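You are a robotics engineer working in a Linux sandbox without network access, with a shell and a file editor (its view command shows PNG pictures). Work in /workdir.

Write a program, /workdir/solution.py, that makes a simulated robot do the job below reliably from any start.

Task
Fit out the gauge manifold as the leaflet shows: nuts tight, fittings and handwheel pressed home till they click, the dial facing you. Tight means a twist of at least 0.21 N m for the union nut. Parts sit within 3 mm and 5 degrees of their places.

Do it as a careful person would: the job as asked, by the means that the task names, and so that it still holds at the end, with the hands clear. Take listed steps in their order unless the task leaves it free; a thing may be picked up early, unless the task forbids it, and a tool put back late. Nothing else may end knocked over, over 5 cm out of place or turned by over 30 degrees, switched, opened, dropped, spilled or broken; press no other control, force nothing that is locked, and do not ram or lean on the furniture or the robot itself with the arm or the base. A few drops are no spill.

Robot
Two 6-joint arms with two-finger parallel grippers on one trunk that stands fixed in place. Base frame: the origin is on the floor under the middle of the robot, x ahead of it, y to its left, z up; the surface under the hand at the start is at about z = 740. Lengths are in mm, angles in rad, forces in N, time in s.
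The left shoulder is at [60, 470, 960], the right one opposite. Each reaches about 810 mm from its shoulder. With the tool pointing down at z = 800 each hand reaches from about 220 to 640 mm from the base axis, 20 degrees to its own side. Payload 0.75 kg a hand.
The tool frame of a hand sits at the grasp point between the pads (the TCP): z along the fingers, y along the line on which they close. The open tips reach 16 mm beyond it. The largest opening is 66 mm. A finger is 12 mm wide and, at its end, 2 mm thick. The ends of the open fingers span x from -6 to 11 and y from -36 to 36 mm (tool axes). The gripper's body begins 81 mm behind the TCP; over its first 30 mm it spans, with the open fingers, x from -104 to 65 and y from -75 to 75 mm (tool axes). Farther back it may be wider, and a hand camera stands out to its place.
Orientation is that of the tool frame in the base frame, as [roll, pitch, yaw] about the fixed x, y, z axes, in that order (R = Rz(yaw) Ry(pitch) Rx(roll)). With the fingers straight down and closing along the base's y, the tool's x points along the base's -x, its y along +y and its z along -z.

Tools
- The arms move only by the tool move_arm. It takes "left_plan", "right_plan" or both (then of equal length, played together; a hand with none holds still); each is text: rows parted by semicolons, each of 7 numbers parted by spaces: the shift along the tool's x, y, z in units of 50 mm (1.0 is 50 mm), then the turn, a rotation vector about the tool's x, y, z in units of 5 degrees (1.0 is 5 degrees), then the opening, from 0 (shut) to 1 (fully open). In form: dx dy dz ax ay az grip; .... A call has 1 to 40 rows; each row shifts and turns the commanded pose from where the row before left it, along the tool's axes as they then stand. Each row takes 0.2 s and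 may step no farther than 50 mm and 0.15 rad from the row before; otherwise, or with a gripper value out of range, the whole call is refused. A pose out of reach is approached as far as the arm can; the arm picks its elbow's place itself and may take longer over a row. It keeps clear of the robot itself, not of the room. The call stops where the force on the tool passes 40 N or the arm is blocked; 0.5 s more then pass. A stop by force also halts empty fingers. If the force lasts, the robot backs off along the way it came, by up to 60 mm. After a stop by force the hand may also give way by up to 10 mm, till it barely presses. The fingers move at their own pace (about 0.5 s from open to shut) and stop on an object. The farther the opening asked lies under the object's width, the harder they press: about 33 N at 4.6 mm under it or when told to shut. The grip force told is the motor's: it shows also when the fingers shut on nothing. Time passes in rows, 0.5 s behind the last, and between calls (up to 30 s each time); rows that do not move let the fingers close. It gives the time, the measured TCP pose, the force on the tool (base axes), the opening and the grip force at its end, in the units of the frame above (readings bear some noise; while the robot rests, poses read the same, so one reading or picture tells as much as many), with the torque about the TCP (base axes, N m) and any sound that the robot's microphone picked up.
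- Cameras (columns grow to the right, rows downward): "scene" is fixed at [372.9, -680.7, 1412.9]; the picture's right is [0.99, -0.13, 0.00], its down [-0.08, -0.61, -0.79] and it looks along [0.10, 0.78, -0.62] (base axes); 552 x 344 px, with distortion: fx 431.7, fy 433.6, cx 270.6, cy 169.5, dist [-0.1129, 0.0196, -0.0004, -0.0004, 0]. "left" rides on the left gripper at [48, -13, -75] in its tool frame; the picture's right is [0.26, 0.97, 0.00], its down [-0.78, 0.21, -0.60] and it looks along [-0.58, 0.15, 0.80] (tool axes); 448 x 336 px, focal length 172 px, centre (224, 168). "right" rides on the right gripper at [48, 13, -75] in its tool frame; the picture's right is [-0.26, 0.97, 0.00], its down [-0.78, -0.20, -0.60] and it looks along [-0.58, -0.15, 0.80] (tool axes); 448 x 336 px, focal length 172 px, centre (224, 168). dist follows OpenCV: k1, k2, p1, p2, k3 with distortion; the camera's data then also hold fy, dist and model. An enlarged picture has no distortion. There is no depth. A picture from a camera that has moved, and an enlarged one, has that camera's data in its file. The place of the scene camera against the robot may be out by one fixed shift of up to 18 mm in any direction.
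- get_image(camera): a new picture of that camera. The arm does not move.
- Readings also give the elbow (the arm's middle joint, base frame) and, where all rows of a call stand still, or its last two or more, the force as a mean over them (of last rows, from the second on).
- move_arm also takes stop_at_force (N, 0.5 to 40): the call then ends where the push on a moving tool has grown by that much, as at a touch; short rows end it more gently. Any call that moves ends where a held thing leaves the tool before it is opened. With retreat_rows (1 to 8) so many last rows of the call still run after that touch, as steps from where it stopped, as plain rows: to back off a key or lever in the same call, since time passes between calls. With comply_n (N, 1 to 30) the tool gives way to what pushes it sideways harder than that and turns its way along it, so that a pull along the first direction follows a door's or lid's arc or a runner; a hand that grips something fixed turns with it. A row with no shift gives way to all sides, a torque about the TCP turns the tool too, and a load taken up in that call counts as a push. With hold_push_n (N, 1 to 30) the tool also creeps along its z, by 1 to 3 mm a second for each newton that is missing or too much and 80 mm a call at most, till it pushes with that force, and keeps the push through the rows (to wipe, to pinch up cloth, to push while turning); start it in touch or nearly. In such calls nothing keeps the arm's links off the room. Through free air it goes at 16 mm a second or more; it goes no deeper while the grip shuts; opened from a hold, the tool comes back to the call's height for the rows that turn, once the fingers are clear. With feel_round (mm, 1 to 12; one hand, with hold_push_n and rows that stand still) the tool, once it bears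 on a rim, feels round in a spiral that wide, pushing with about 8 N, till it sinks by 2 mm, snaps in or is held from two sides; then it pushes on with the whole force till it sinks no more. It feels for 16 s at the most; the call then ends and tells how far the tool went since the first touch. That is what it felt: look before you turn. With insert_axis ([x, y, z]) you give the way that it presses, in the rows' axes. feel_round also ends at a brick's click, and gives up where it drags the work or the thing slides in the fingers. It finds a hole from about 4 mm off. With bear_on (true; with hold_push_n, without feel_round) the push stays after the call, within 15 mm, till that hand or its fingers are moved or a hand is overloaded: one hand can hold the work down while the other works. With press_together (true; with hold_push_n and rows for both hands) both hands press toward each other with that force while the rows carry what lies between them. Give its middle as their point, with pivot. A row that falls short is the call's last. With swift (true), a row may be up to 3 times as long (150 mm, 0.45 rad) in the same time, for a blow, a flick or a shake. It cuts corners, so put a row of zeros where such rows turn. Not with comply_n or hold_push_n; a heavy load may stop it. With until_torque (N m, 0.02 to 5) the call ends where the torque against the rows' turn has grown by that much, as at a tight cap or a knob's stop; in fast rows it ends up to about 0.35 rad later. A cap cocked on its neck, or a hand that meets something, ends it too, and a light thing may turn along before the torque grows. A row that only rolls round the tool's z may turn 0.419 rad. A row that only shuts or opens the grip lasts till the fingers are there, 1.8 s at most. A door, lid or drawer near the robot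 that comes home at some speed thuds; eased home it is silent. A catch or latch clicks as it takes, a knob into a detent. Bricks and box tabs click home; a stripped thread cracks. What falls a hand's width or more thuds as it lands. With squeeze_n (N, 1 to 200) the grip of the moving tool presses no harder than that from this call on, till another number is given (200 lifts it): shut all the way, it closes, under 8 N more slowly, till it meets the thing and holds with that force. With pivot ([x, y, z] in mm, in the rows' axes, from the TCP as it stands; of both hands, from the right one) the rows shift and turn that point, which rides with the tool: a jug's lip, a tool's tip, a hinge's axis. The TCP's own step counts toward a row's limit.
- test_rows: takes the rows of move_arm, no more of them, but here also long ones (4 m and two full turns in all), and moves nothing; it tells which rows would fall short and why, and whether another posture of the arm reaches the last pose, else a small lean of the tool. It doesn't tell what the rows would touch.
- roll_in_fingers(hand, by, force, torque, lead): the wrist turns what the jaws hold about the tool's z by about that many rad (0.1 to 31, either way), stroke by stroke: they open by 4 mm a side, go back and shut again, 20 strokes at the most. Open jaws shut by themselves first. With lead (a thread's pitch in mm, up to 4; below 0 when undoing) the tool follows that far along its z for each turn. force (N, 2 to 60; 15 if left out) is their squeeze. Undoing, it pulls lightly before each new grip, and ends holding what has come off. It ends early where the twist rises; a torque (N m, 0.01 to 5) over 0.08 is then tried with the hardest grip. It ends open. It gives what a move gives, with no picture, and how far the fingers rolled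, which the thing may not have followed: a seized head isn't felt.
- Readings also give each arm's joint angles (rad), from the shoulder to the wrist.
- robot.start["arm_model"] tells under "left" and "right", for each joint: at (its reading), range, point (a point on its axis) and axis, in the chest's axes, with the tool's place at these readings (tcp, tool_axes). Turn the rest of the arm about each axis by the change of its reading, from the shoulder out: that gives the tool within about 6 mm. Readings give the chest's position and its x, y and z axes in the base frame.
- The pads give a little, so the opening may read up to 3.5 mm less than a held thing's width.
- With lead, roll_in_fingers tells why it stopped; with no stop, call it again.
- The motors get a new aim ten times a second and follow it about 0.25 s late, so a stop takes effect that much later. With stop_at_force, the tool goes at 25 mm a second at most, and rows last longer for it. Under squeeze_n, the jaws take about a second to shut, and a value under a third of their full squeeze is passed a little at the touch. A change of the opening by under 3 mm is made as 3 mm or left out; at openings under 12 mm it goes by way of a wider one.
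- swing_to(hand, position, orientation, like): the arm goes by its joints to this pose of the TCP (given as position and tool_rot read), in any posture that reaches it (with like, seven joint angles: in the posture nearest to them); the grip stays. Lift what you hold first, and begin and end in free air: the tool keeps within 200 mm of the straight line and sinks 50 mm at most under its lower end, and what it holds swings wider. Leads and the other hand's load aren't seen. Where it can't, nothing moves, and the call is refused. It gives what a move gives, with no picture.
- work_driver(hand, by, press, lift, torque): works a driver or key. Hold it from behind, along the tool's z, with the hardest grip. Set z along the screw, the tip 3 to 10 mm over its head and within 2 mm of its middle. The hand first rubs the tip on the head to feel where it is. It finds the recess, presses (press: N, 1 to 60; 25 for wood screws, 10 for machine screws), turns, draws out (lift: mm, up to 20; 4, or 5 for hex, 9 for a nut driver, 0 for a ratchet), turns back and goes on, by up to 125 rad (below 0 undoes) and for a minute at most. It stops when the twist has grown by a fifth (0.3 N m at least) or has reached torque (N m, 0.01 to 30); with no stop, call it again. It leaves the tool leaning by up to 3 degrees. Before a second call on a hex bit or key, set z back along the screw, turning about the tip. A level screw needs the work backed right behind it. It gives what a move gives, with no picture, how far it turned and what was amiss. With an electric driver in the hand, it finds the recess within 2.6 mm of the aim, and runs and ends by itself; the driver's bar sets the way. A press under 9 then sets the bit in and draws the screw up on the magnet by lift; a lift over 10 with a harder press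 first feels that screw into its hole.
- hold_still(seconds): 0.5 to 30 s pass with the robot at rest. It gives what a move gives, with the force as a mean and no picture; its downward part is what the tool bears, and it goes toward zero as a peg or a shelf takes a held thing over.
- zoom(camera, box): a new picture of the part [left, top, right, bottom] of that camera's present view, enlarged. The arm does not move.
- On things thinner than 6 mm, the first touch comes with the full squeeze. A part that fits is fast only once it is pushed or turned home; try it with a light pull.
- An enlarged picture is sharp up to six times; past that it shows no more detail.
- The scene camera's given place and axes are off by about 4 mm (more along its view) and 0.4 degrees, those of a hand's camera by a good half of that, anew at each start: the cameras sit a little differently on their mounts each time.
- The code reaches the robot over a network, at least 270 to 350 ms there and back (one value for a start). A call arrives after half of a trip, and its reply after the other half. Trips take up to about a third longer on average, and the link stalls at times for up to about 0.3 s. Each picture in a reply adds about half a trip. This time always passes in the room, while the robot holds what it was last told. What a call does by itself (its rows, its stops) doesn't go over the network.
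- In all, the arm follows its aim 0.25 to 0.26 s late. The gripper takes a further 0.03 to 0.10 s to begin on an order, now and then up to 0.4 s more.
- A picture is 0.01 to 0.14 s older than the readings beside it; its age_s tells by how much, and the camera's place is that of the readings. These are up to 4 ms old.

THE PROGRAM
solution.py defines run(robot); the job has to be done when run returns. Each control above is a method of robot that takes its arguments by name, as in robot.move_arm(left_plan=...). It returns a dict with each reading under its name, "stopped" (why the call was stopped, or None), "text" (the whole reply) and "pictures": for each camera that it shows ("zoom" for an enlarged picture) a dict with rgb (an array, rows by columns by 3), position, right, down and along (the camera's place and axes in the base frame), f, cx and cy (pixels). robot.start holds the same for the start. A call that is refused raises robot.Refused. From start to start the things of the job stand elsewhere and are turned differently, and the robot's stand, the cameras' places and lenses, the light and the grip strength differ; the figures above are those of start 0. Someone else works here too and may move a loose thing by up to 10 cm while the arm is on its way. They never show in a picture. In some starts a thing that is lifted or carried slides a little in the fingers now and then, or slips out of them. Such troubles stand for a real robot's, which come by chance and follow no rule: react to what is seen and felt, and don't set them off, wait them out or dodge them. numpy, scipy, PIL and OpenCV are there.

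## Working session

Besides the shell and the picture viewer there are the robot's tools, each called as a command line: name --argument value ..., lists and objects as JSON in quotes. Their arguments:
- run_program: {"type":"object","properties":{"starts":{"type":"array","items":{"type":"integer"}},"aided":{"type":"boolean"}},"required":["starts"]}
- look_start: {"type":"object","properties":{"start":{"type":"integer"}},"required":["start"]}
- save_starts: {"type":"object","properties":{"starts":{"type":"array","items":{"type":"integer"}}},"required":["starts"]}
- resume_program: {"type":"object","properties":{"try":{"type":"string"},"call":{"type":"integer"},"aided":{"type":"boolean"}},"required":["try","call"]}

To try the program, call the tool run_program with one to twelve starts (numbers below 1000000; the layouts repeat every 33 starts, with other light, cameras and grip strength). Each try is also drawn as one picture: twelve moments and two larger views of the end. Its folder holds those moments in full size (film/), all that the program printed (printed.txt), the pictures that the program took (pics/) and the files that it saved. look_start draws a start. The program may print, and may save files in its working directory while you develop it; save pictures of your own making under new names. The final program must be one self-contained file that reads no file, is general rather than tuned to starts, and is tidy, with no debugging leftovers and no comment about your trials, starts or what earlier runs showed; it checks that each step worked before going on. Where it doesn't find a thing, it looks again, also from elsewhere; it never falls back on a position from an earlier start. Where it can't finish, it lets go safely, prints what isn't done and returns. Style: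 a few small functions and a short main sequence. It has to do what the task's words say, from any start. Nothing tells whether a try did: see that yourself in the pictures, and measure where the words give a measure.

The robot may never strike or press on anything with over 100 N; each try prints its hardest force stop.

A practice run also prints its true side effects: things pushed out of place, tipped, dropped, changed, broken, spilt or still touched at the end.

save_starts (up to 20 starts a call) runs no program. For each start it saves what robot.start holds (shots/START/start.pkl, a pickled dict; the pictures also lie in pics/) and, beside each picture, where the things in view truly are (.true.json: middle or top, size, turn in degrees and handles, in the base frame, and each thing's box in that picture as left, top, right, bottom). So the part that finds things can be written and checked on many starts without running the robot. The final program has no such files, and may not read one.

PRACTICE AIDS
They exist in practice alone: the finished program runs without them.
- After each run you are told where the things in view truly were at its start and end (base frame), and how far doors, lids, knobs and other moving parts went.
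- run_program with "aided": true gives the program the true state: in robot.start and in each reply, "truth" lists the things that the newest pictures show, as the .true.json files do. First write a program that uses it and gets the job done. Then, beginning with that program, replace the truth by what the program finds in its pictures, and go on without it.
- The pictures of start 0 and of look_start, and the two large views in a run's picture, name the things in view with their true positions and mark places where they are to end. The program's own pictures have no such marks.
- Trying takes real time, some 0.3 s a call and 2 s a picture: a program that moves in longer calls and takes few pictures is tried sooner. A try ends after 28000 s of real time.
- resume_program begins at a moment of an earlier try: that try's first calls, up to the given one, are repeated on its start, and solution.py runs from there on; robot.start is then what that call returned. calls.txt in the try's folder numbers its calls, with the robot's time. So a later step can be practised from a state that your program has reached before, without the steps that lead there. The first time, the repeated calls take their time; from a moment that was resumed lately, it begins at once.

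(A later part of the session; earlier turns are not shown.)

View /tmp/b.png

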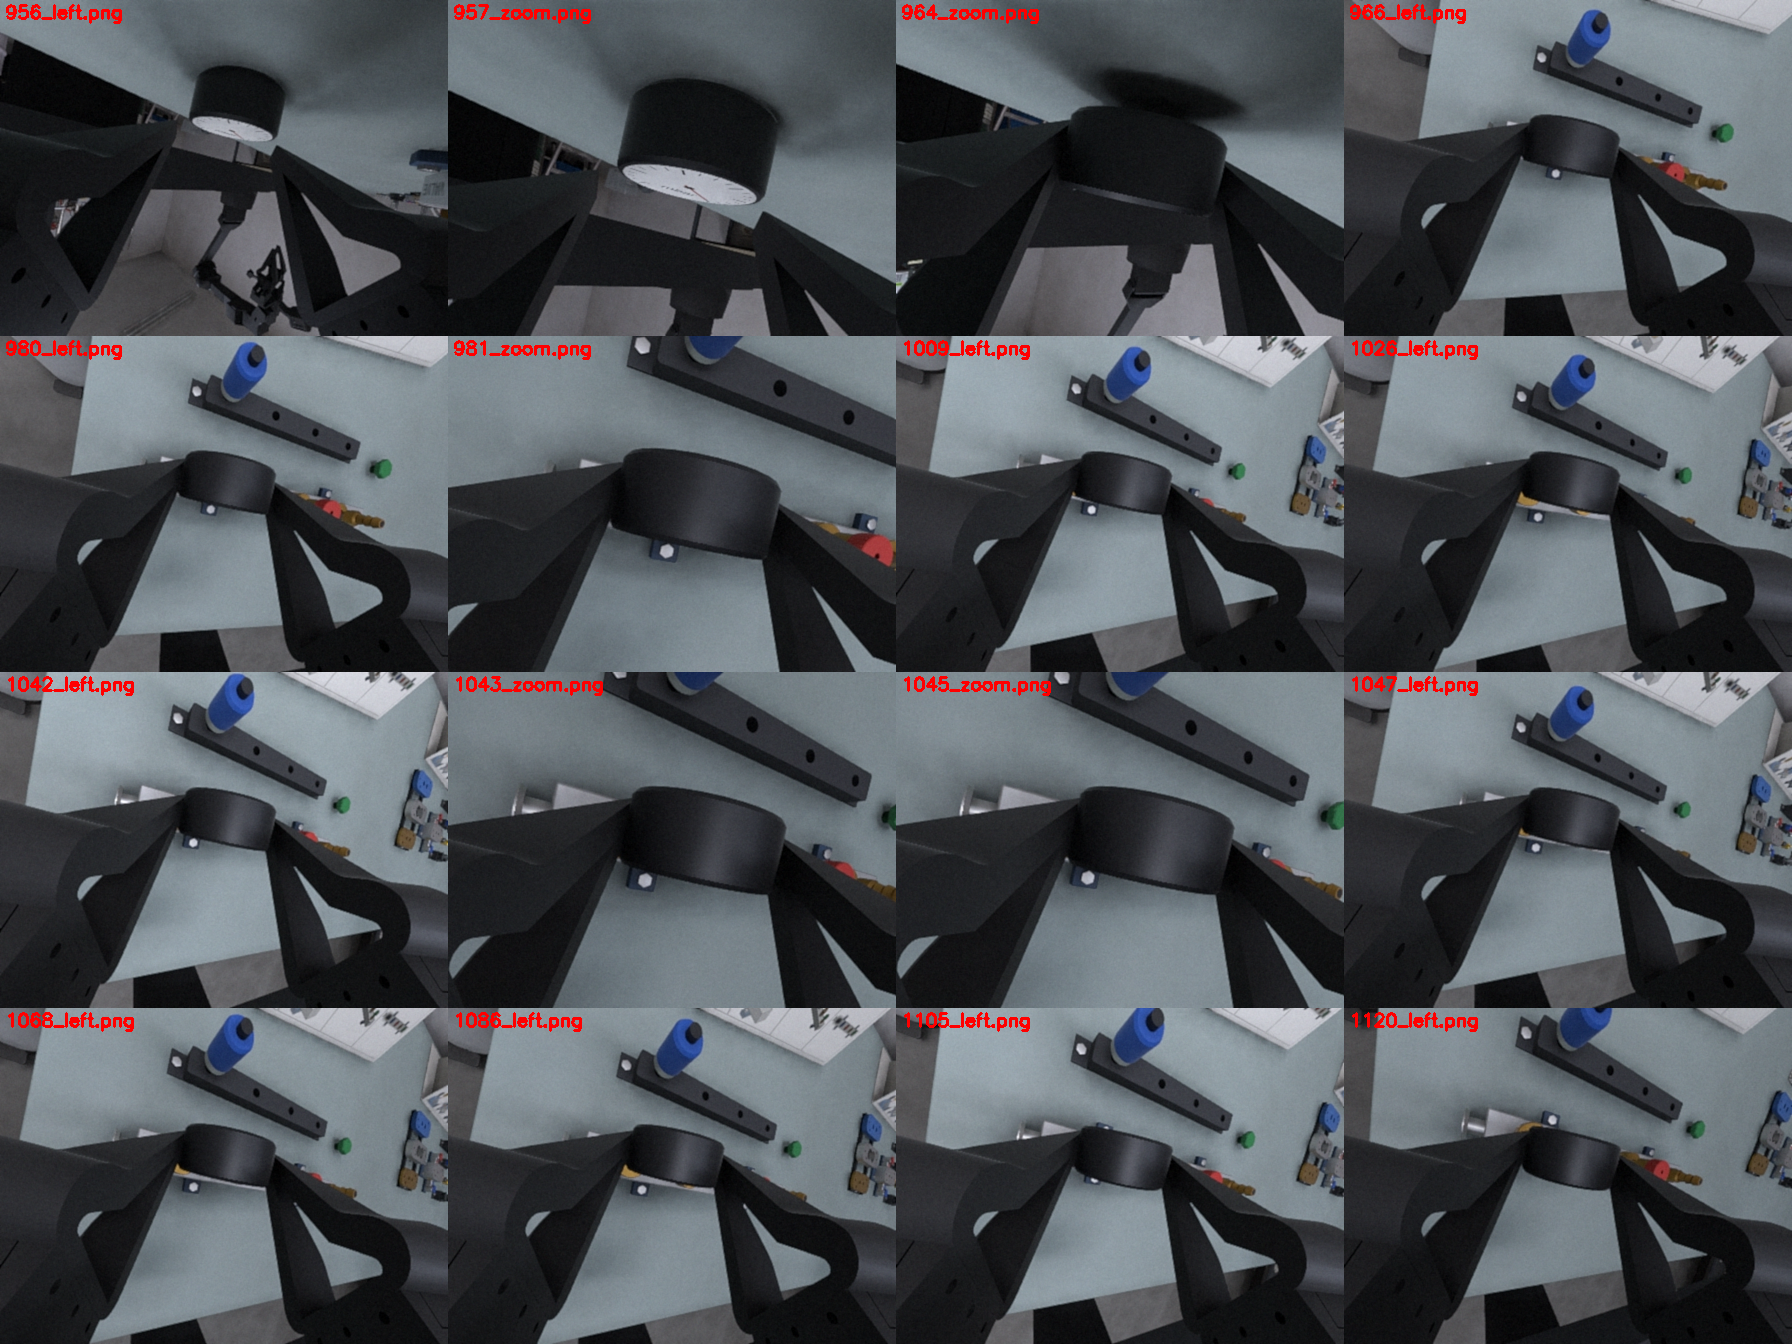

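View /tmp/a.png

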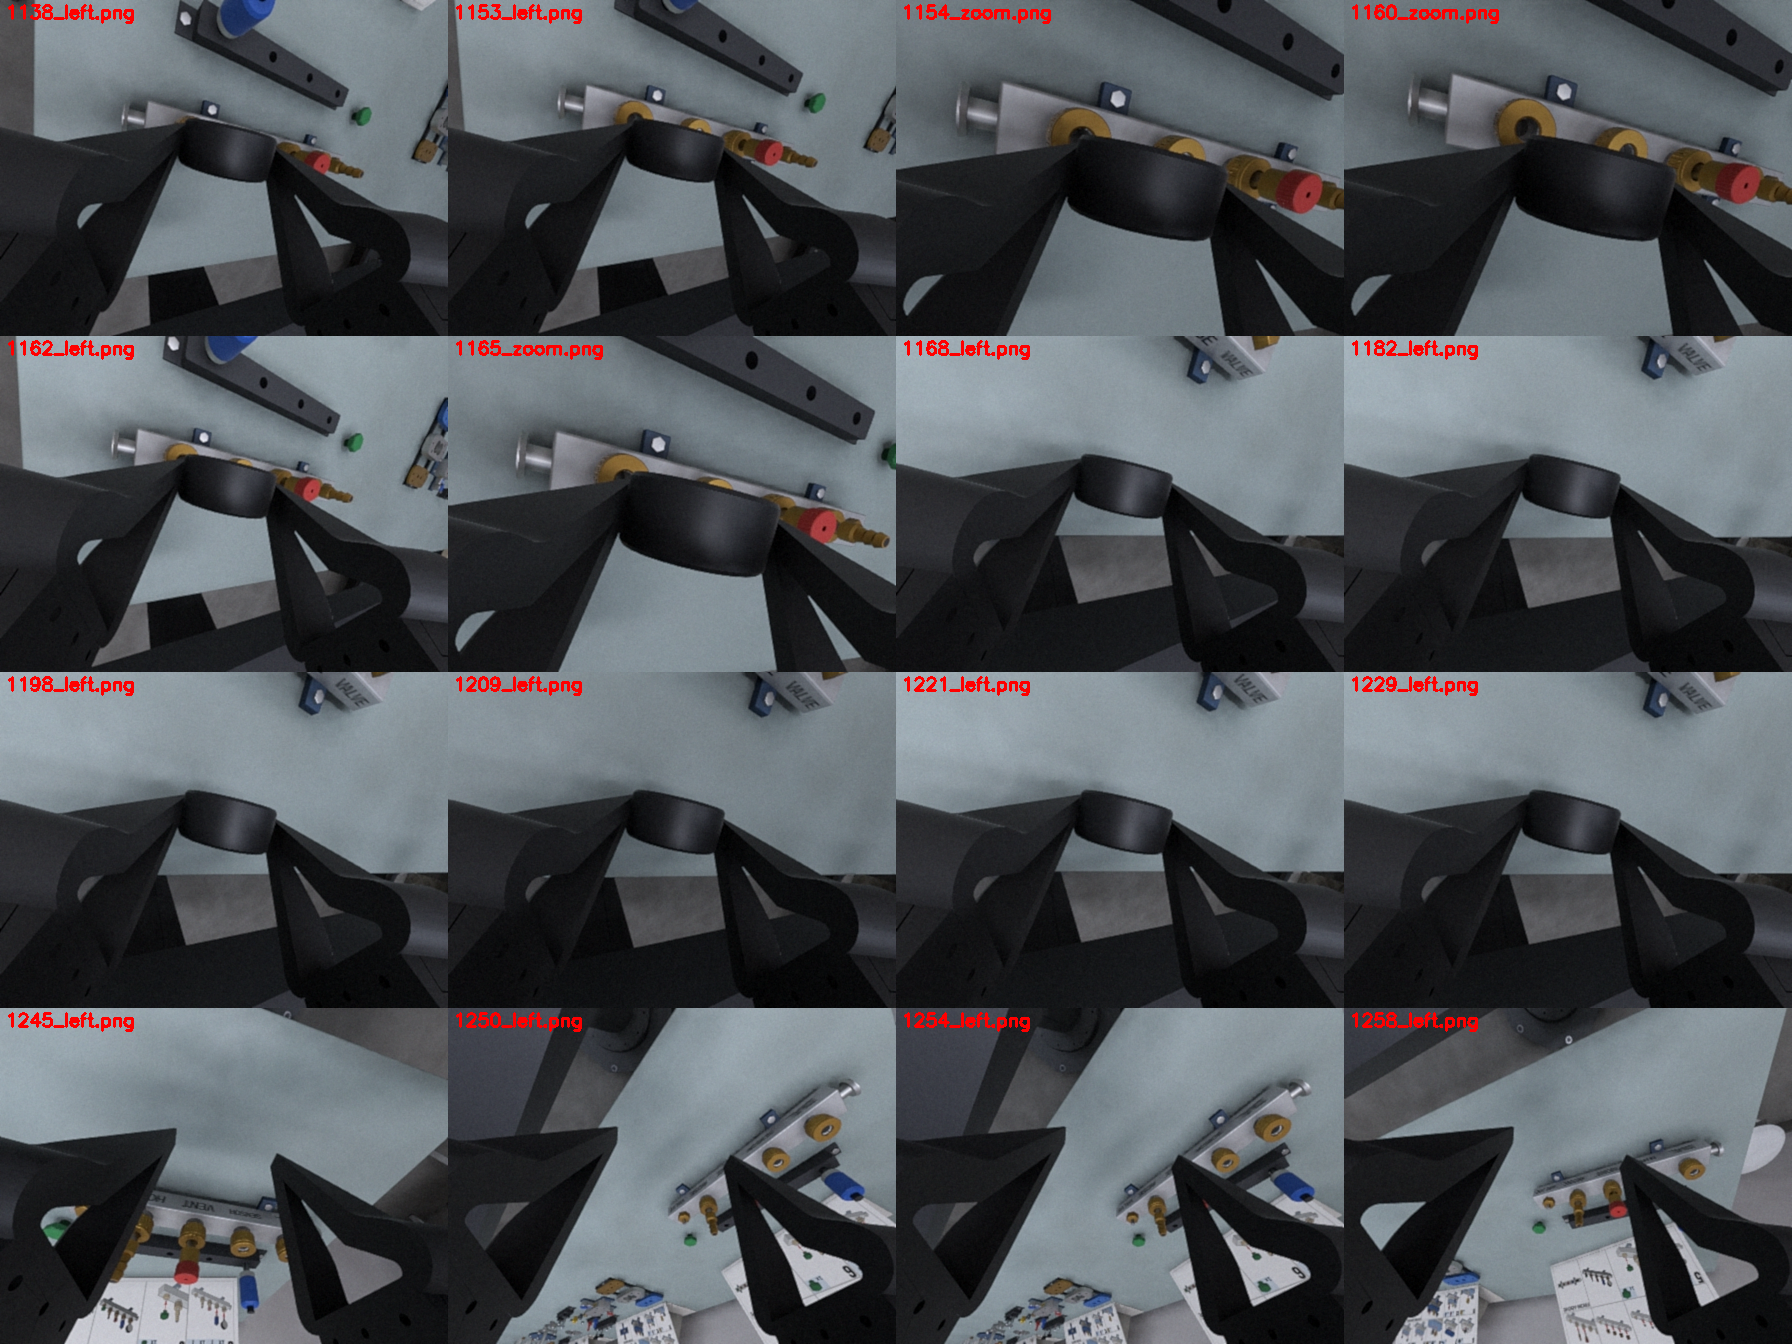

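```bash
cd /workdir/dev; cat src/20_vision.py src/25_parts.py
```

```text
# ---------------------------------------------------------------- pictures

class Picture:
    """A pinhole picture, the pose of its camera and the pixels that the hand covers."""

    def __init__(self, data, pose=None):
        self.rgb = data["rgb"].astype(np.float32)
        self.f, self.centre = data["f"], vec(data["cx"], data["cy"]) - 0.5
        self.size = vec(*self.rgb.shape[1::-1])
        axes = turn(rotvec(np.column_stack([data["right"], data["down"], data["along"]])))
        self.pose = pose or Pose(np.array(data["position"], float), axes)
        self.covered = np.zeros(self.rgb.shape[:2], np.uint8)
        grey = self.rgb.mean(2)
        self.grey = grey / np.clip(np.percentile(grey, 75), 60, None)
        red, green, blue = cv2.split(np.log(cv2.GaussianBlur(self.rgb, (0, 0), 0.7) + 15))
        self.colour = cv2.merge([0.3 * (red + green + blue), red - green, green - blue])

    def pixels(self, local):
        return self.centre + self.f * local[..., :2] / np.maximum(local[..., 2:], 1.0)

    def project(self, points):
        return self.pixels(self.pose.inv() @ points)

    def on_level(self, uv, z):
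        """Where the ray through a pixel meets the height z."""
        ray = self.pose.R @ np.r_[(uv - self.centre) / self.f, 1.0]
        return self.pose.p + ray * (z - self.pose.p[2]) / min(ray[2], -1e-6)

    def paint(self, mask, points, border):
        """Mark in a mask the convex body that the points span."""
        hull = cv2.convexHull(self.project(points).clip(-1e4, 1e4).astype(np.int32))
        cv2.fillConvexPoly(mask, hull, 1)
        cv2.polylines(mask, [hull], True, 1, border)

    def shows(self, uv):
        inside = ((uv > 3) & (uv < self.size - 4)).all(-1)
        u, v = np.moveaxis(np.round(uv).clip(0, self.size - 1).astype(int), -1, 0)
        return inside & (self.covered[v, u] == 0)


# An edge model is an array (sample, 3, xyz) of point, tangent and way to the brighter side.

def line(a, b, bright, count):
    a, b = vec(*a), vec(*b)
    points = a + (np.arange(count)[:, None] + 0.5) / count * (b - a)
    return np.stack(np.broadcast_arrays(points, unit(b - a), vec(*bright)), 1)


def circle(centre, radius, bright_outside, count=24):
    a = np.arange(count) * 2 * np.pi / count
    out = np.c_[np.cos(a), np.sin(a), 0 * a]
    return np.stack([vec(*centre) + radius * out, np.cross(UP, out), out if bright_outside else -out], 1)


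def hexagon(centre, radius):
    corners = [centre + radius * vec(np.sin(a), np.cos(a), 0) for a in np.arange(7) * np.pi / 3]
    return np.concatenate([line(a, b, unit(centre - (a + b) / 2), 2) for a, b in zip(corners, corners[1:])])


def outline(a, b, out, z0, z1, eye, bright_outside, count):
    """The outline of an upright face from a to b: its foot if it faces the eye, else its top."""
    out = vec(*out, 0)
    z = z0 if (eye[:2] - a) @ out[:2] > 0 else z1
    return line((*a, z), (*b, z), out if bright_outside else -out, count)


def fixture_edges(eye):
    edges = [hexagon(vec(x, y, 13.7), 5.8) for x in (-31, 31) for y in FEET_Y]
    edges += [hexagon(vec(RACK_X + 0.7, y, 6.7), 5.9) for y in (-144.8, 135.2)]
    for y in PORTS.values():
        edges += [circle((0, y, PORT_TOP), 8.77, True), circle((0, y, PORT_TOP), 11.73, False)]
    edges.append(outline((-15, -168.5), (15, -168.5), (0, -1), 9.6, 38.1, eye, False, 5))
    for s in (-1, 1):
        edges.append(outline((18.5 * s, -165), (18.5 * s, 155), (s, 0), 9.6, 38.1, eye, False, 30))
        x = RACK_X + 0.7 + 14.9 * s
        edges.append(outline((x, -130), (x, 120), (s, 0), 0, 25, eye, True, 24))
        for y in FEET_Y:
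            edges.append(outline((39.2 * s, y - 8), (39.2 * s, y + 8), (s, 0), 0, 10.6, eye, True, 5))
            edges += [outline((22 * s, y + 10.5 * t), (38 * s, y + 10.5 * t), (0, t), 0, 10.6, eye, True, 5)
                      for t in (-1, 1)]
    return np.concatenate(edges)


def finger_edges(width):
    edges = []
    for s in (-1, 1):
        y = s * width / 2
        outer, back = vec(8.0, y + 2.4 * s, TIP_Z), vec(0.206, 0.425 * s, -1)
        inner, flank = vec(-1.7, y, TIP_Z), vec(-0.35, 0.096 * s, -1)
        edges += [line(outer + back, outer + 25 * back, (0, s, 1), 14),
                  line((7.0, y, TIP_Z), (-0.7, y, TIP_Z), (0, -s, 0), 10),
                  line(inner + flank, inner + 40 * flank, (0, -s, 0), 14)]
    return np.concatenate(edges)


def project_edges(pic, edges, in_camera):
    """Pixels of the samples and their normals toward the brighter side."""
    points = edges[:, 0]
    uv = pic.pixels(in_camera @ points)
    along = pic.pixels(in_camera @ (points + 0.1 * edges[:, 1])) - uv
    bright = pic.pixels(in_camera @ (points + 0.1 * edges[:, 2])) - uv
    normal = unit(np.c_[-along[:, 1], along[:, 0]] + 1e-12)
    return uv, normal * np.sign((normal * bright).sum(1))[:, None]


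def find_steps(image, uv, normal, reach):
    """Offset along each normal of the best step (dark to bright, or any change of colour), and its strength."""
    t = np.arange(-reach - 2, reach + 2.01, 0.5)
    at = (uv[:, None] + t[:, None] * normal[:, None]).astype(np.float32)
    profile = cv2.remap(image, at, None, cv2.INTER_LINEAR, borderMode=cv2.BORDER_REPLICATE)
    slope = 2 * gaussian_filter1d(profile, 1.6, axis=1, order=1, mode="nearest")
    if image.ndim == 3:
        slope = np.linalg.norm(slope, axis=2)
    peak = (slope >= np.roll(slope, 1, 1)) & (slope >= np.roll(slope, -1, 1)) & (np.abs(t) <= reach)
    merit = np.where(peak, slope * np.exp(-0.5 * (t / reach) ** 2), 0)
    i, k = np.arange(len(uv)), merit.argmax(1).clip(1, len(t) - 2)
    before, top, after = slope[i, k - 1], slope[i, k], slope[i, k + 1]
    offset = t[k] + 0.25 * (before - after) / np.minimum(before - 2 * top + after, -1e-6)
    return offset, np.where(merit[i, k] > 0, top, 0)


PROBES = np.diag([1e-2] * 3 + [1e-4] * 3)


@dataclass
class Fit:
    pose: Pose
    information: np.ndarray
    found: int
    share: float

    @property
    def merit(self):
        return self.found * self.share ** 2


def align(pic, model, prior, spread, reach, start=None, thing=None):
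    """Refine a pose until the model's edges lie on the picture's.

    model(pose) gives pairs of image and edges.  The pose is that of the edges'
    frame, or, where `thing` gives that frame, the pose of the camera.
    `spread` is the covariance of `prior`, `reach` the first search range in pixels.
    """
    pose, stiffness = start or prior, np.linalg.inv(spread)
    finest = 1.5 * np.sqrt(pic.f / 172)
    in_camera = (lambda x: x.inv() @ thing) if thing else (lambda x: pic.pose.inv() @ x)
    for reach in np.geomspace(max(reach, 1.5 * finest), finest, 5):
        points, normals, targets, weights = [], [], [], []
        for image, edges in model(pose):
            uv, normal = project_edges(pic, edges, in_camera(pose))
            seen = pic.shows(uv)
            if not seen.any():
                return Fit(pose, np.zeros((6, 6)), 0, 0.0)
            offset, strength = find_steps(image, uv[seen], normal[seen], reach)
            points.append(edges[seen, 0])
            normals.append(normal[seen])
            targets.append(uv[seen] + offset[:, None] * normal[seen])
            weights.append(np.clip(strength / 0.05, 0, 1) * (strength > 0.012))
        points, normals, targets, weights = map(np.concatenate, (points, normals, targets, weights))

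        def misfit(x):
            return ((pic.pixels(in_camera(x) @ points) - targets) * normals).sum(1)

        for _ in range(3):
            r = misfit(pose)
            J = np.array([(misfit(pose.nudged(d)) - r) / d.sum() for d in PROBES]).T
            w = weights ** 2 / (1 + (4 * r / reach) ** 2) / (0.4 * reach) ** 2
            information = J.T @ (w[:, None] * J)
            pose = pose.nudged(-np.linalg.solve(information + stiffness,
                                                J.T @ (w * r) + stiffness @ pose.minus(prior)))
    good = (weights > 0.25) & (np.abs(misfit(pose)) < 0.5 * finest)
    return Fit(pose, information, int(good.sum()), good.sum() / max(len(good), 1))


def spread_of(shift, degrees):
    return np.diag(np.r_[np.broadcast_to(shift, 3), np.radians(np.broadcast_to(degrees, 3))] ** 2.0)


def edge_field(image, blur, floor):
    """Gradient directions of the image, fading out where it is flat."""
    smooth = cv2.GaussianBlur(image, (0, 0), blur)
    gradient = np.dstack([cv2.Sobel(smooth, cv2.CV_32F, 1, 0), cv2.Sobel(smooth, cv2.CV_32F, 0, 1)]) / 8
    return gradient / (np.linalg.norm(gradient, axis=2, keepdims=True) + floor)


def coarse_turns(pic, edges, degrees):
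    """The few turns of the camera, within so many degrees, that best lay the edges on the picture."""
    field = edge_field(pic.grey, 1.6 * pic.f / 172, 0.012) * (pic.covered == 0)[..., None]
    _, normal = project_edges(pic, edges, pic.pose.inv())
    across, about = np.arange(-degrees, degrees + 0.1, 0.8), np.arange(-degrees, degrees + 0.1, 2.0) * 0.7
    turns = np.radians(np.stack(np.meshgrid(across, across, about), -1).reshape(-1, 3))
    local = pic.pose.inv() @ edges[:, 0]
    score = []
    for chunk in np.array_split(turns, len(turns) // 500 + 1):
        uv = pic.pixels(local @ turn(chunk))
        u, v = np.moveaxis(np.round(uv).clip(0, pic.size - 1).astype(int), -1, 0)
        score.append((field[v, u] * normal).sum((1, 2)))
    score, best = np.concatenate(score), []
    for _ in range(4):
        best.append(turns[score.argmax()])
        score[np.linalg.norm((turns - best[-1]) * [1, 1, 0.5], axis=1) < np.radians(2)] = -np.inf
    return [Pose(pic.pose.p, pic.pose.R @ turn(t)) for t in best]


def locate_camera(pic, solids, spread):
    """Fit the camera's pose to the manifold in its picture; None if the manifold is not made out."""
    def model(pose):
        edges = fixture_edges(pose.p)
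        return [(pic.grey, edges[~hidden(pose.p, edges[:, 0], solids)])]

    distance = np.linalg.norm(pic.pose.p - vec(0, np.clip(pic.pose.p[1], -150, 150), 40))
    doubt = np.sqrt(np.diag(spread)[3:].max()) + np.sqrt(np.diag(spread)[:3].max()) / distance
    if doubt > np.radians(1.2):
        starts, reach = coarse_turns(pic, model(pic.pose)[0][1], min(13, 3 * np.degrees(doubt))), 0.035
    else:
        starts, reach = [pic.pose], 2.5 * doubt
    fit = max((align(pic, model, pic.pose, spread, reach * pic.f, start, upright([0, 0, 0])) for start in starts),
              key=lambda fit: fit.merit)
    return fit if fit.found >= (100 if len(starts) > 1 else 30) and fit.share > 0.55 else None


def colour_blobs(pic, channel):
    """Middles of the largest patches in which one colour channel clearly leads."""
    rgb = cv2.GaussianBlur(pic.rgb, (0, 0), 1)
    lead = (rgb[..., channel] + 10) / (np.delete(rgb, channel, 2).max(2) + 10)
    mask = (lead > (1.7, 1.25, 1.45)[channel]) & (pic.covered == 0)
    _, _, stats, middles = cv2.connectedComponentsWithStats(mask.astype(np.uint8))
    order = 1 + np.argsort(-stats[1:, cv2.CC_STAT_AREA])[:12]
    return [(middles[i], stats[i, cv2.CC_STAT_AREA]) for i in order]


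def guess_manifold(pic, bench=BENCH_Z):
    """Rough pose of the manifold in the picture's frame, from the red vent and the blue sensor in the rack."""
    def candidates(channel, height, face):
        for uv, area in colour_blobs(pic, channel):
            place = pic.on_level(uv, bench + height)
            size = area * ((pic.pose.inv() @ place)[2] / pic.f) ** 2 / face
            if 0.25 < size < 2.5:
                yield place, abs(np.log(size))

    span, guesses = SLOTS["sensor"] - SLOTS["vent"], []
    for vent, vent_doubt in candidates(0, 68, 600):
        for sensor, sensor_doubt in candidates(2, 70, 1400):
            way = sensor - vent
            stretch, heading = np.hypot(*way[:2]) / span, np.arctan2(-way[0], way[1])
            if 0.8 < stretch < 1.25 and abs(heading) < 0.8:
                middle = vec(*(vent + sensor)[:2] / 2, bench)
                origin = middle - rot_z(heading) @ vec(RACK_X, SLOTS["vent"] + span / 2, 0)
                guesses.append((vent_doubt + sensor_doubt + 8 * abs(stretch - 1), Pose(origin, rot_z(heading))))
    return min(guesses, key=lambda guess: guess[0])[1] if guesses else None


# ---------------------------------------------------------------- seeing the parts

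# Each part as a body of revolution: heights over its foot and radii, outside and in its bore.
STEM = [(0.5, 5.8), (39.8, 5.8)]
PROFILES = {
    "ferrule": ([(0, 7.05), (0.8, 8.05), (11, 8.05), (12, 7.05)], [(0, 7.05), (1, 6.05), (11, 6.05), (12, 7.05)]),
    "nut": ([(0, 15.1), (1, 16), (17.7, 15.9), (18.5, 15.4)],
            [(0, 13.2), (1, 12.3), (14.4, 12.3), (14.4, 7.5), (15.4, 6.6), (17.3, 6.6), (18.5, 7.5)]),
    "handwheel": ([(0.3, 7.6), (14.5, 7.6), (14.5, 15.8), (23, 15.8), (24, 15.05)], []),
    "hose": (STEM + [(39.8, 8.85), (52, 8.85), (55.3, 6.85), (63.4, 5.1), (63.4, 6.85), (71.4, 5.1), (71.4, 6.85),
                     (78.2, 4.7)], [(0.5, 3.7), (78.2, 3.7)]),
    "vent": (STEM + [(39.8, 10.9), (56.3, 10.9), (56.3, 12.45), (69.4, 12.35)], []),
    "sensor": (STEM + [(39.8, 14), (49.4, 14), (49.4, 14.95), (84.8, 14.95), (87.9, 13), (87.9, 5.9), (95.8, 5.9)], []),
    "dial": (STEM, []),
}
DIAL_FACE = vec(-10.7, 0, 71.3)
FURTHER_BODIES = {
    "dial": [(Pose(DIAL_FACE, rot_y(np.pi / 2)), [(0, 22.5), (2, 24.6), (21, 24.6)], [])],
    "handwheel": [(upright(lobe), [(15.5, 5.5), (22.5, 5.5)], []) for lobe in ring(0, 12.3, 6)],
}

# The colour of each part's widest slice, as logarithms of red over green and of green over blue.
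TINTS = {"ferrule": (0, 0.05), "nut": (0.25, 0.6), "hose": (0.25, 0.6), "vent": (0.75, 0.05), "sensor": (-0.25, -0.4),
         "handwheel": (-0.5, 0.35)}

# Tilts of its axis in which each part can rest on the bench.
RESTS = {"ferrule": (0, 90), "nut": (0, 90, 180), "handwheel": (0, 60, 90, 180), "hose": (90,), "vent": (85,),
         "sensor": (90,), "dial": (90, -90)}


def resting(kind, tilt, heading, place):
    """The pose of a part that rests on the bench with its middle over a place."""
    R = rot_z(np.radians(heading)) @ rot_y(np.radians(tilt))
    return Pose(vec(*(place - R @ middle_of(kind))[:2], -(hull_points(kind) @ R[2]).min()), R)


def grounded(kind, pose, eye, highest=0.0):
    """A part's pose, slid along the line of sight till its lowest point is on the bench or no higher than given."""
    sight, low = pose @ middle_of(kind) - eye, (pose @ hull_points(kind))[:, 2].min()
    return pose.shifted(sight / sight[2] * (np.clip(low, 0, highest) - low))


def body_edges(profile, bore, eye):
    """Rings and outlines of a body of revolution, with the eye in its frame."""
    edges = [circle((0, 0, z), r, True, int(14 + 2 * r)) for z, r in dict.fromkeys(profile + bore)]
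    for (z0, r0), (z1, r1) in zip(profile, profile[1:]):
        if z1 - z0 > 5:
            level = (r0 + (r1 - r0) * (eye[2] - z0) / (z1 - z0)) / (np.hypot(*eye[:2]) + 1e-6)
            for side in (-1, 1) * int(abs(level) < 1):
                out = rot_z(np.arctan2(eye[1], eye[0]) + side * np.arccos(level))[:, 0]
                edges.append(line(r0 * out + z0 * UP, r1 * out + z1 * UP, out, int((z1 - z0) / 2.5)))
    return np.concatenate(edges)


def part_edges(kind, eye):
    """The edges of a part that an eye at this place in its frame can see."""
    edges, bodies = [], [(upright([0, 0, 0]), *PROFILES[kind])] + FURTHER_BODIES.get(kind, [])
    for frame, profile, bore in bodies:
        local = body_edges(profile, bore, frame.inv() @ eye) @ frame.R.T
        local[:, 0] += frame.p
        edges.append(local)
    edges = np.concatenate(edges)
    rays = edges[:, :1] + np.geomspace(0.4, 80, 40)[:, None] * unit(eye - edges[:, :1])
    for frame, profile, bore in bodies:
        x, y, z = np.moveaxis(frame.inv() @ rays, -1, 0)
        outer, inner = (np.interp(z, *np.transpose(wall), 0, 0) if wall else -1 for wall in (profile, bore))
        free = ~((inner + 0.05 < np.hypot(x, y)) & (np.hypot(x, y) < outer - 0.05)).any(1)
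        edges, rays = edges[free], rays[free]
    return edges


def gradient_tensor(colour, blur, mask=1.0):
    """Local power of the colour's gradient, and its part in one direction as a complex number of twice that angle."""
    gradient = (cv2.Sobel(colour, cv2.CV_32F, 1, 0) + 1j * cv2.Sobel(colour, cv2.CV_32F, 0, 1)) / 8
    doubled, power = mask * (gradient ** 2).sum(2), mask * (np.abs(gradient) ** 2).sum(2)
    real, imaginary, power = cv2.split(cv2.GaussianBlur(np.dstack([doubled.real, doubled.imag, power]), (0, 0), blur))
    return power, real + 1j * imaginary


def spread_in(frame, pose, shift, degrees):
    """The spread of a pose that rides on a frame which may shift along, and turn about, its own axes."""
    lever = np.kron(np.eye(2), frame.R)
    lever[:3, 3:] = np.cross(frame.R.T, pose.p - frame.p).T
    return lever @ spread_of(shift, degrees) @ lever.T


DRAWS = np.random.default_rng(0).normal(size=(2000, 6)) * np.linspace(0, 1, 2000)[:, None] ** 0.25 * 1.4


def best_draws(pic, field, edges, pose, guess, within, count):
    """Scores and poses of the best few, no two alike, of many poses that move the edges by about so many mm."""
    prior, stiffness = guess[0], np.linalg.inv(guess[1])
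    scale = pic.f / np.linalg.norm(pose.p - pic.pose.p)
    centre, normal = project_edges(pic, edges, pic.pose.inv() @ pose)
    J = np.array([((pic.project(pose.nudged(d) @ edges[:, 0]) - centre) * normal).sum(1) / d.sum() for d in PROBES])
    steps = DRAWS @ np.linalg.cholesky(np.linalg.inv(stiffness + J @ J.T / (len(edges) + 1) / (within * scale) ** 2)).T
    uv = pic.project(Pose(pose.p + steps[:, :3], turn(steps[:, 3:]) @ pose.R) @ edges[:, 0])
    u, v = np.moveaxis(np.round(uv).clip(0, pic.size - 1).astype(int), -1, 0)
    off = steps + pose.minus(prior)
    agreement = (field[v, u] * (normal @ [1, -1j]) ** 2).real * pic.shows(uv)
    score = agreement.sum(1) - 0.6 * (off @ stiffness * off).sum(1)
    for _ in range(count):
        best = score.argmax()
        yield score[best], pose.nudged(steps[best]), guess
        score[np.abs(uv - uv[best]).max((1, 2), initial=0) < min(within, 2) * scale] = -np.inf


def locate_part(pic, kind, guesses, solids=None):
    """Fit a part's pose to the picture, searching ever more finely round each guess (a pose and its spread)."""
    def model(pose):
        edges = part_edges(kind, pose.inv() @ pic.pose.p)
        if solids is not None:
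            edges = edges[~hidden(pic.pose.p, pose @ edges[:, 0], solids)]
        return [(pic.colour, edges)]

    scale = pic.f / np.linalg.norm(guesses[0][0].p - pic.pose.p)
    tracks = [(0, guess[0], guess) for guess in guesses]
    for blur, within, branches, kept in ((1.1, np.inf, 4, 10), (0.45, 0.8, 3, 6), (0.2, 0.35, 1, 3)):
        power, directed = gradient_tensor(pic.colour, max(1.0, blur * scale))
        field = directed / (power + 0.012 ** 2 / blur)
        tracks = [draw for _, pose, guess in tracks
                  for draw in best_draws(pic, field, model(pose)[0][1], pose, guess, within, branches)]
        tracks = sorted(tracks, key=lambda track: -track[0])[:kept]
    fit = max((align(pic, model, *guess, 0.5 * scale, pose) for _, pose, guess in tracks), key=lambda fit: fit.merit)
    fit.pose = grounded(kind, fit.pose, pic.pose.p, np.inf)
    return fit


def spin_doubt(kind, for_dial=0.1):
    """By how many degrees to vary a part's turn about its own axis, which shows only in some kinds."""
    return {"handwheel": 20, "dial": for_dial}.get(kind, 0.1)


def locate_standing(pic, kind, tilt, spot, solids):
    """Fit a part that stands on either end, with some bit of it seen in line with a spot on the bench."""
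    size, sight = 0.3 * GRIPS[kind][0], (pic.pose.p - spot) / (pic.pose.p - spot)[2]
    spread = spread_of([size, size, 1], [0.5, 0.5, spin_doubt(kind, 12)])
    guesses = [(resting(kind, tilt, heading, spot + sight * (z - spot[2])), spread)
               for z in np.arange(10, 2 * middle_of(kind)[2], 25)
               for heading in range(0, 360, 30 if kind == "dial" else 360)]
    return locate_part(pic, kind, guesses, solids)


def locate_lying(pic, kind, tilt, spot, solids):
    """Fit a part that lies with some bit of it at a spot on the bench; a fitting may have either end propped up."""
    middle, shift = middle_of(kind), [0.6 * middle_of(kind)[2] + 4, 8, 4]
    poses = [(resting(kind, tilt, heading, spot), upright(spot, np.radians(heading))) for heading in range(0, 360, 20)]
    fit = locate_part(pic, kind, [(pose, spread_in(frame, pose, shift, [1, 4, 7])) for pose, frame in poses], solids)
    if kind not in SLOTS:
        return fit
    poses = [grounded(kind, fit.pose @ Pose(middle, rot_y(lean)) @ upright(-middle), pic.pose.p)
             for lean in np.radians(range(-36, 37, 12))]
    return locate_part(pic, kind, [(pose, spread_in(pose @ upright(middle), pose, [1.5, 4, 5], [8, 5, 0.1]))
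                                   for pose in poses], solids)


def strange_spots(pic, solids):
    """Pixels where the picture shows something on the plain bench that is not known, the clearest first."""
    known = pic.covered.copy()
    for x, y, z0, z1, half_x, half_y, radius in solids:
        corners = lattice([x - half_x, x + half_x], [y - half_y, y + half_y], [z0, z1 + 1])
        pic.paint(known, (corners[:, None] + ring(0, radius + 1.5, 12)).reshape(-1, 3), 4)
    power, directed = gradient_tensor(pic.colour, 3, known == 0)
    cornered = np.sqrt(np.maximum(power - np.abs(directed), 0))
    v, u = np.nonzero((cornered == cv2.dilate(cornered, np.ones((11, 11)))) & (cornered > 0.018))
    return np.c_[u, v][np.argsort(-cornered[v, u])]


def in_view(pic, camera, points, solids):
    """Which points a picture like this one would show well from another pose of the camera."""
    local = camera.inv() @ points
    seen = pic.shows(pic.pixels(local)) & (np.linalg.norm(local, axis=1) < 420) & (local[:, 2] > 100)
    seen[seen] = ~hidden(camera.p, points[seen], solids)
    return seen


def convincing(kind, fit):
    """Whether enough edges were found; more are asked for where other things look much the same."""
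    part = Part(kind, fit.pose)
    least = {"ferrule": 0.68 if part.standing and part.foot[2] < 20 else 0.75, "nut": 0.72 if part.standing else 0.62}
    return fit.found >= 35 and fit.share > least.get(kind, 0.61)


def looks_right(pic, part):
    """Whether the picture's colour where a part was fitted goes with its kind and the side it has up."""
    def colour_within(points):
        patch = np.zeros_like(pic.covered)
        pic.paint(patch, part.pose @ points, 1)
        return np.median(pic.colour[patch > pic.covered], 0) if (patch > pic.covered).any() else np.zeros(3)

    if part.kind == "dial":
        face_up = part.pose.R[2, 0] < 0
        face = DIAL_FACE + ring(0 if face_up else 21, 16, 8) @ rot_y(np.pi / 2).T
        return (colour_within(face)[0] > np.median(pic.colour[..., 0]) - 0.3) == face_up
    z0, z1, _, _, radius = max(SHAPES[part.kind], key=lambda piece: piece[-1])
    tint = colour_within(np.vstack([ring(z0, radius, 10), ring(z1, radius, 10)]))[1:]
    return np.linalg.norm(tint - TINTS[part.kind]) < 0.33
```

```bash
cd /workdir/dev; cat src/30_arm.py
```

```text
# ---------------------------------------------------------------- the arms

READING_NOISE = spread_of(0.35, 0.08)
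ENCODER_STEP = 2 * np.pi / 4096
JOINT_PLAY = np.radians([0.1, 1.15, 0.25, 0.1, 0.1, 0.17])
JOINT_STIFFNESS = 1000 * vec(43, 265, 227, 10.4, 37, 10.4)
JOINT_SAG = np.radians([0.0, 1.55, 0.3, 0.0, 0.15, 0.0])
PAD = vec(PAD_X, 0, 11)


def by_joints(start, end):
    count = int(np.abs((end - start) / [0.05, 0.05, 0.08, 0.1, 0.1, 0.12]).max()) + 1
    return list(np.linspace(start, end, count + 1)[1:])


class Arm:
    """One arm with its calibration, its camera and what is known of its joints' friction.

    The calibration holds the shoulder's place (3), the joints' zero errors (6)
    and the error of the camera's mount (6).
    """

    def __init__(self, robot, name):
        self.robot, self.name = robot, name
        self.side, self.clicks, self.jolted = 1 if name == "left" else -1, 0, True
        self.take(robot.start)
        self.aim, self.unloaded, self.opening = self.q, self.q, FULL_OPENING
        self.sag, self.sense = JOINT_SAG, np.zeros(6)
        self.mount = self.read.inv() @ Picture(robot.start["pictures"][name]).pose
        self.mount_spread = spread_of(2.5, 0.3)
        self.place_in(upright([0, 0, 0]))
        self.held = self.grasp = None
        self.shunned = []

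    def take(self, reply):
        self.reply = reply
        self.read = Pose(vec(*reply[self.name + "_position"]),
                         Rotation.from_euler("xyz", reply[self.name + "_tool_rot"]).as_matrix())
        coarse = np.delete(reply[self.name + "_joint angles"], 2) * [-self.side, 1, 1, -self.side, 1, -self.side]
        tool = forward(coarse)
        J = jacobian(coarse, tool.p)
        miss = self.read.shifted(-SHOULDERS[self.name]).minus(tool)
        self.q = coarse + ENCODER_STEP ** 2 / 12 * J.T @ np.linalg.solve(
            ENCODER_STEP ** 2 / 12 * J @ J.T + spread_of(0.25, 0.05), miss)
        self.width = reply[self.name + "_grip_width"]
        self.clicks += "snap" in reply.get("text", "")
        self.jolted |= bool(reply.get("stopped")) or np.linalg.norm(reply[self.name + "_wrist_force"]) > 34
        return reply

    # Calibration.

    def place_in(self, manifold):
        """Begin the calibration anew from a rough pose of the manifold in the base frame."""
        self.manifold, self.sightings = manifold, []
        self.first = np.r_[manifold.inv() @ SHOULDERS[self.name], -rotvec(manifold.R)[2], np.zeros(11)]
        self.calibration = self.first.copy()
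        self.first_spread = np.diag(np.r_[18, 18, 5, np.radians([2.5, 1, 1, 3, 2, 3]), np.zeros(6)] ** 2)
        self.first_spread[9:, 9:] = self.mount_spread
        self.spread = self.first_spread

    @property
    def shoulder(self):
        return self.calibration[:3]

    @property
    def eye(self):
        """The camera's pose in the tool frame."""
        return self.mount.nudged(self.calibration[9:])

    def tool_at(self, q):
        return forward(q + self.calibration[3:9]).shifted(self.shoulder)

    @property
    def pose(self):
        return self.tool_at(self.q)

    def joints_for(self, pose):
        return inverse(pose.shifted(-self.shoulder)) - self.calibration[3:9]

    def camera_at(self, q):
        """The camera's pose and its derivative by the calibration."""
        tool = self.tool_at(q)
        camera = tool @ self.eye
        joints = jacobian(q + self.calibration[3:9], camera.p - self.shoulder)
        return camera, np.hstack([np.eye(6)[:, :3], joints, np.kron(np.eye(2), tool.R)])

    def learn(self, fit):
        """Add a sighting of the manifold and solve the calibration again."""
        weight = np.linalg.solve(np.eye(6) + fit.information @ READING_NOISE, fit.information)
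        self.sightings.append((self.q, fit.pose, weight))
        stiffness = np.linalg.inv(self.first_spread)
        for _ in range(3 if len(self.sightings) < 6 else 1):
            normal, pull = stiffness.copy(), stiffness @ (self.first - self.calibration)
            for q, seen, weight in self.sightings:
                camera, J = self.camera_at(q)
                miss = seen.minus(camera)
                trust = 1.0 if len(self.sightings) < 6 else 1 / (1 + miss @ weight @ miss / 30)
                normal += trust * J.T @ weight @ J
                pull += trust * J.T @ weight @ miss
            self.spread = np.linalg.inv(normal)
            self.calibration = self.calibration + self.spread @ pull

    def measure_mount(self):
        """Find the camera's place on the hand from the open fingertips in its picture."""
        reply = self.robot.zoom(camera=self.name, box=[144, 92, 304, 212])
        pic = Picture(reply["pictures"]["zoom"], self.mount)
        edges, tool = finger_edges(self.width), upright([0, 0, 0])
        dark = np.minimum(pic.rgb.mean(2), 70) / 130
        rough = align(pic, lambda _: [(dark, edges)], self.mount, self.mount_spread, 30, thing=tool)
        fit = align(pic, lambda _: [(pic.grey, edges)], self.mount, self.mount_spread, 5, rough.pose, tool)
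        if fit.share < 0.75:
            return False
        self.mount = fit.pose
        self.mount_spread = np.linalg.inv(fit.information + np.linalg.inv(self.mount_spread)) + spread_of(0.15, 0.02)
        return True

    # Pictures.

    def picture(self, around=None, radius=0.0):
        """The whole view, or an enlarged one of a ball of that radius round a place."""
        camera = self.pose @ self.eye
        if around is None:
            data = self.robot.get_image(camera=self.name)["pictures"][self.name]
        else:
            view = self.robot.start["pictures"][self.name]
            local, size = camera.inv() @ around, vec(*view["rgb"].shape[1::-1])
            half = size / size[1] * np.clip(view["f"] * radius / local[2], size[1] / 12, size[1] / 2.1)
            middle = np.clip(vec(view["cx"], view["cy"]) + view["f"] * local[:2] / local[2], half, size - half)
            box = [int(v) for v in np.r_[middle - half, middle + half]]
            data = self.robot.zoom(camera=self.name, box=box)["pictures"]["zoom"]
        pic = Picture(data, camera)
        for side in (-1, 1):
            corners = self.pose @ finger_corners(self.width, side)
            pic.paint(pic.covered, corners[:2].reshape(-1, 3), 7)
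            pic.paint(pic.covered, corners[1:].reshape(-1, 3), 7)
        return pic

    def sight(self, pic, solids):
        """Correct the picture's pose and the calibration by the manifold, if that is in view."""
        _, J = self.camera_at(self.q)
        fit = locate_camera(pic, solids, J @ self.spread @ J.T + READING_NOISE)
        if fit:
            self.learn(fit)
            pic.pose = fit.pose
        return fit

    def look_in_hand(self):
        """Measure how the held part sits between the fingers; tell whether it was made out."""
        kind, pad = self.held.kind, self.pose @ upright(PAD)
        pic = self.picture(self.pose @ self.grasp @ middle_of(kind), middle_of(kind)[2] + 17)
        far_turns = np.radians(lattice([-15, 0, 15], np.arange(-45, 46, 15), [0]))
        for slide, pivot, cant, turns in ((1.5, 2.5, 1.2, [0 * UP]), (7, 9, 4, [0 * UP]), (4, 6, 6, far_turns)):
            poses = [pad @ Pose(np.zeros(3), turn(by)) @ self.grasp.shifted(-PAD) for by in turns]
            guesses = [(pose, spread_in(pad, pose, [slide, 0.5 + cant / 4, slide], [cant, pivot, cant / 2 + 0.6])
                        + spread_in(pose, pose, 0.01, [0.01, 0.01, spin_doubt(kind)])) for pose in poses]
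            fit = locate_part(pic, kind, guesses)
            if fit.found >= 25 and fit.share > (0.7 if slide < 2 else 0.63):
                self.grasp = self.pose.inv() @ fit.pose
                return True
        return False

    # Motion.

    def rows_through(self, aims):
        """Rows that lead the commanded pose through these joint angles."""
        rows = []
        for aim in aims:
            start, end = forward(self.aim), forward(aim)
            step = end.minus(start)
            count = int(max(np.linalg.norm(step[:3]) / 48, np.linalg.norm(step[3:]) / 0.145)) + 1
            for k in range(count):
                R = start.nudged(step * k / count).R
                rows.append(np.r_[R.T @ step[:3] / 50, np.degrees(R.T @ step[3:]) / 5] / count)
            self.aim = aim
        return rows

    def play_rows(self, rows, **options):
        for at in range(0, len(rows), 40):
            plan = "; ".join(" ".join(f"{v:.5f}" for v in (*row, self.opening / FULL_OPENING))
                             for row in rows[at:at + 40])
            reply = self.take(self.robot.move_arm(**{self.name + "_plan": plan}, **options))
            if reply["stopped"] or "out of reach" in reply["text"]:
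                self.aim = self.unloaded = self.q
                if options and "torque" in (reply["stopped"] or ""):
                    break
                raise Upset(reply["stopped"] or "a pose was out of reach")
        return self.reply

    def drive(self, path, push=None, **options):
        """Lead the joints along a path, aiming beyond it by their friction and sag.

        With `push`, the tool is in touch with something and presses down with that force.
        """
        aims, last, moved = [], self.q, False
        for q in path:
            moves = np.abs(q - last) > np.radians(0.015)
            sense = np.where(moves, np.sign(q - last), self.sense * 0.3)
            self.unloaded = np.where(moves, q - self.sag, self.unloaded - self.sense * JOINT_PLAY) + sense * JOINT_PLAY
            aims.append(self.unloaded - (push or 0) * jacobian(q, forward(q).p)[2] / JOINT_STIFFNESS)
            self.sense, last, moved = sense, q, moves
        reply = self.play_rows(self.rows_through(aims) + [np.zeros(6)], **options)
        if push is None and not reply["stopped"]:
            self.sag = (self.sag + 0.5 * moved * (self.q - last)).clip(JOINT_SAG - 0.04, JOINT_SAG + 0.04)
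        if self.held and not self.holding:
            raise Upset(f"the {self.held.kind} slipped out")
        return reply

    def step_to(self, goal, point, level):
        """Joint angles that bring a point of the tool to its place in the goal pose, or just over it if `level`.

        The waist and the wrist's pitch make the fine corrections, as they have the least friction.
        """
        goal = goal.shifted(UP * (self.pose @ point - goal @ point) * level)
        miss = goal @ point - self.pose @ point
        J = jacobian(self.q + self.calibration[3:9], self.pose @ point - self.shoulder)[:3]
        step = self.joints_for(goal) - self.q
        step *= np.abs(step) > np.radians([np.inf, np.inf, 1.2, 0.5, np.inf, 0.7])
        fine = [0, 4] if level and not step[2] else [0, 4, 1]
        step[fine] = np.linalg.solve(J[:len(fine), fine], (miss - J @ step)[:len(fine)])
        return self.q + step

    def settle(self, goal, point, tolerance):
        """Bring a point of the tool exactly over its place in the goal pose; tell how far off it is."""
        for _ in range(10):
            miss = goal @ point - self.pose @ point
            if np.hypot(*miss[:2]) < tolerance and miss[2] > -1.2:
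                break
            self.drive([self.step_to(goal, point, level=miss[2] > -1.2)])
        return goal @ point - self.pose @ point

    def press(self, goal, point, force, sink=1.0):
        """Push a point of the tool a step down (or pull it up) the line over its place in the goal pose.

        Tells its height over that place.
        """
        height = (self.pose @ point - goal @ point)[2]
        self.drive([self.step_to(goal.shifted(UP * (height - sink)), point, level=False)], push=force)
        return (self.pose @ point - goal @ point)[2]

    def lower(self, goal, point, tolerance, way=UP):
        """Come down to a pose in stages, keeping a point of the tool on the line that leads there."""
        def height():
            return (self.pose @ point - goal @ point) @ way

        if height() < 0:
            self.go(self.pose.shifted(way * (6 - height())), step=5)
        for _ in range(6):
            if (before := height()) > 6:
                self.settle(goal.shifted(way * before), point, 2.5)
                self.go(goal.shifted(way * max(3, before - 14)), step=5)
                if height() > max(10, before - 2):
                    raise Upset("the way down is blocked")
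        return self.settle(goal, point, tolerance)

    def ease(self):
        """Stop pushing."""
        self.drive([self.q], push=0)

    @property
    def holding(self):
        return self.width > 6 and self.opening == 0

    @property
    def twist(self):
        """The torque with which the wrist turns a thing clockwise about the vertical."""
        return vec(*self.reply[self.name + "_ft_torque"]) @ self.read.R[:, 2] / self.read.R[2, 2]

    def straight(self, goal, step=30.0, start=None):
        """Joint angles along the straight line to a pose."""
        start = start or self.pose
        way = goal.minus(start)
        count = int(max(np.linalg.norm(way[:3]) / step, np.linalg.norm(way[3:]) / 0.11)) + 1
        return [self.joints_for(start.nudged(way * k / count)) for k in range(1, count + 1)]

    def go(self, goal, step=30.0):
        self.drive(self.straight(goal, step))

    def swing(self, goal):
        """Go by the joints, in free air."""
        self.drive(by_joints(self.q, self.joints_for(goal)))

    def reset_aim(self):
        """Command the present pose outright, as rows are relative and a jolt may change the commanded pose."""
        self.sag, self.sense, self.jolted = JOINT_SAG, np.zeros(6), False
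        aim = self.q - self.sag
        tool = forward(aim).shifted(SHOULDERS[self.name])
        with suppress(self.robot.Refused):
            self.take(self.robot.swing_to(hand=self.name, position=tool.p.tolist(),
                                          orientation=Rotation.from_matrix(tool.R).as_euler("xyz").tolist(),
                                          like=list(self.reply[self.name + "_joint angles"])))
            self.aim = self.unloaded = self.q if self.reply["stopped"] else aim

    def grip(self, opening):
        self.opening = min(opening, FULL_OPENING)
        self.play_rows([np.zeros(6)] * 2)

    def stretch(self, pose):
        """Distance from the shoulder to the wrist."""
        return np.linalg.norm(pose.p - HAND * pose.R[..., 2] - self.shoulder, axis=-1)

    def within_reach(self, pose, limit=595.0):
        """The pose, drawn in toward the shoulder if it lies too far out."""
        w = pose.p - HAND * pose.R[:, 2] - self.shoulder
        excess = np.hypot(*w[:2]) - np.sqrt(limit ** 2 - w[2] ** 2)
        return pose.shifted(-max(excess, 0) * unit(w * [1, 1, 0]))

    def heading_to(self, place):
        return np.degrees(np.arctan2(*(place - self.shoulder)[1::-1]))
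```

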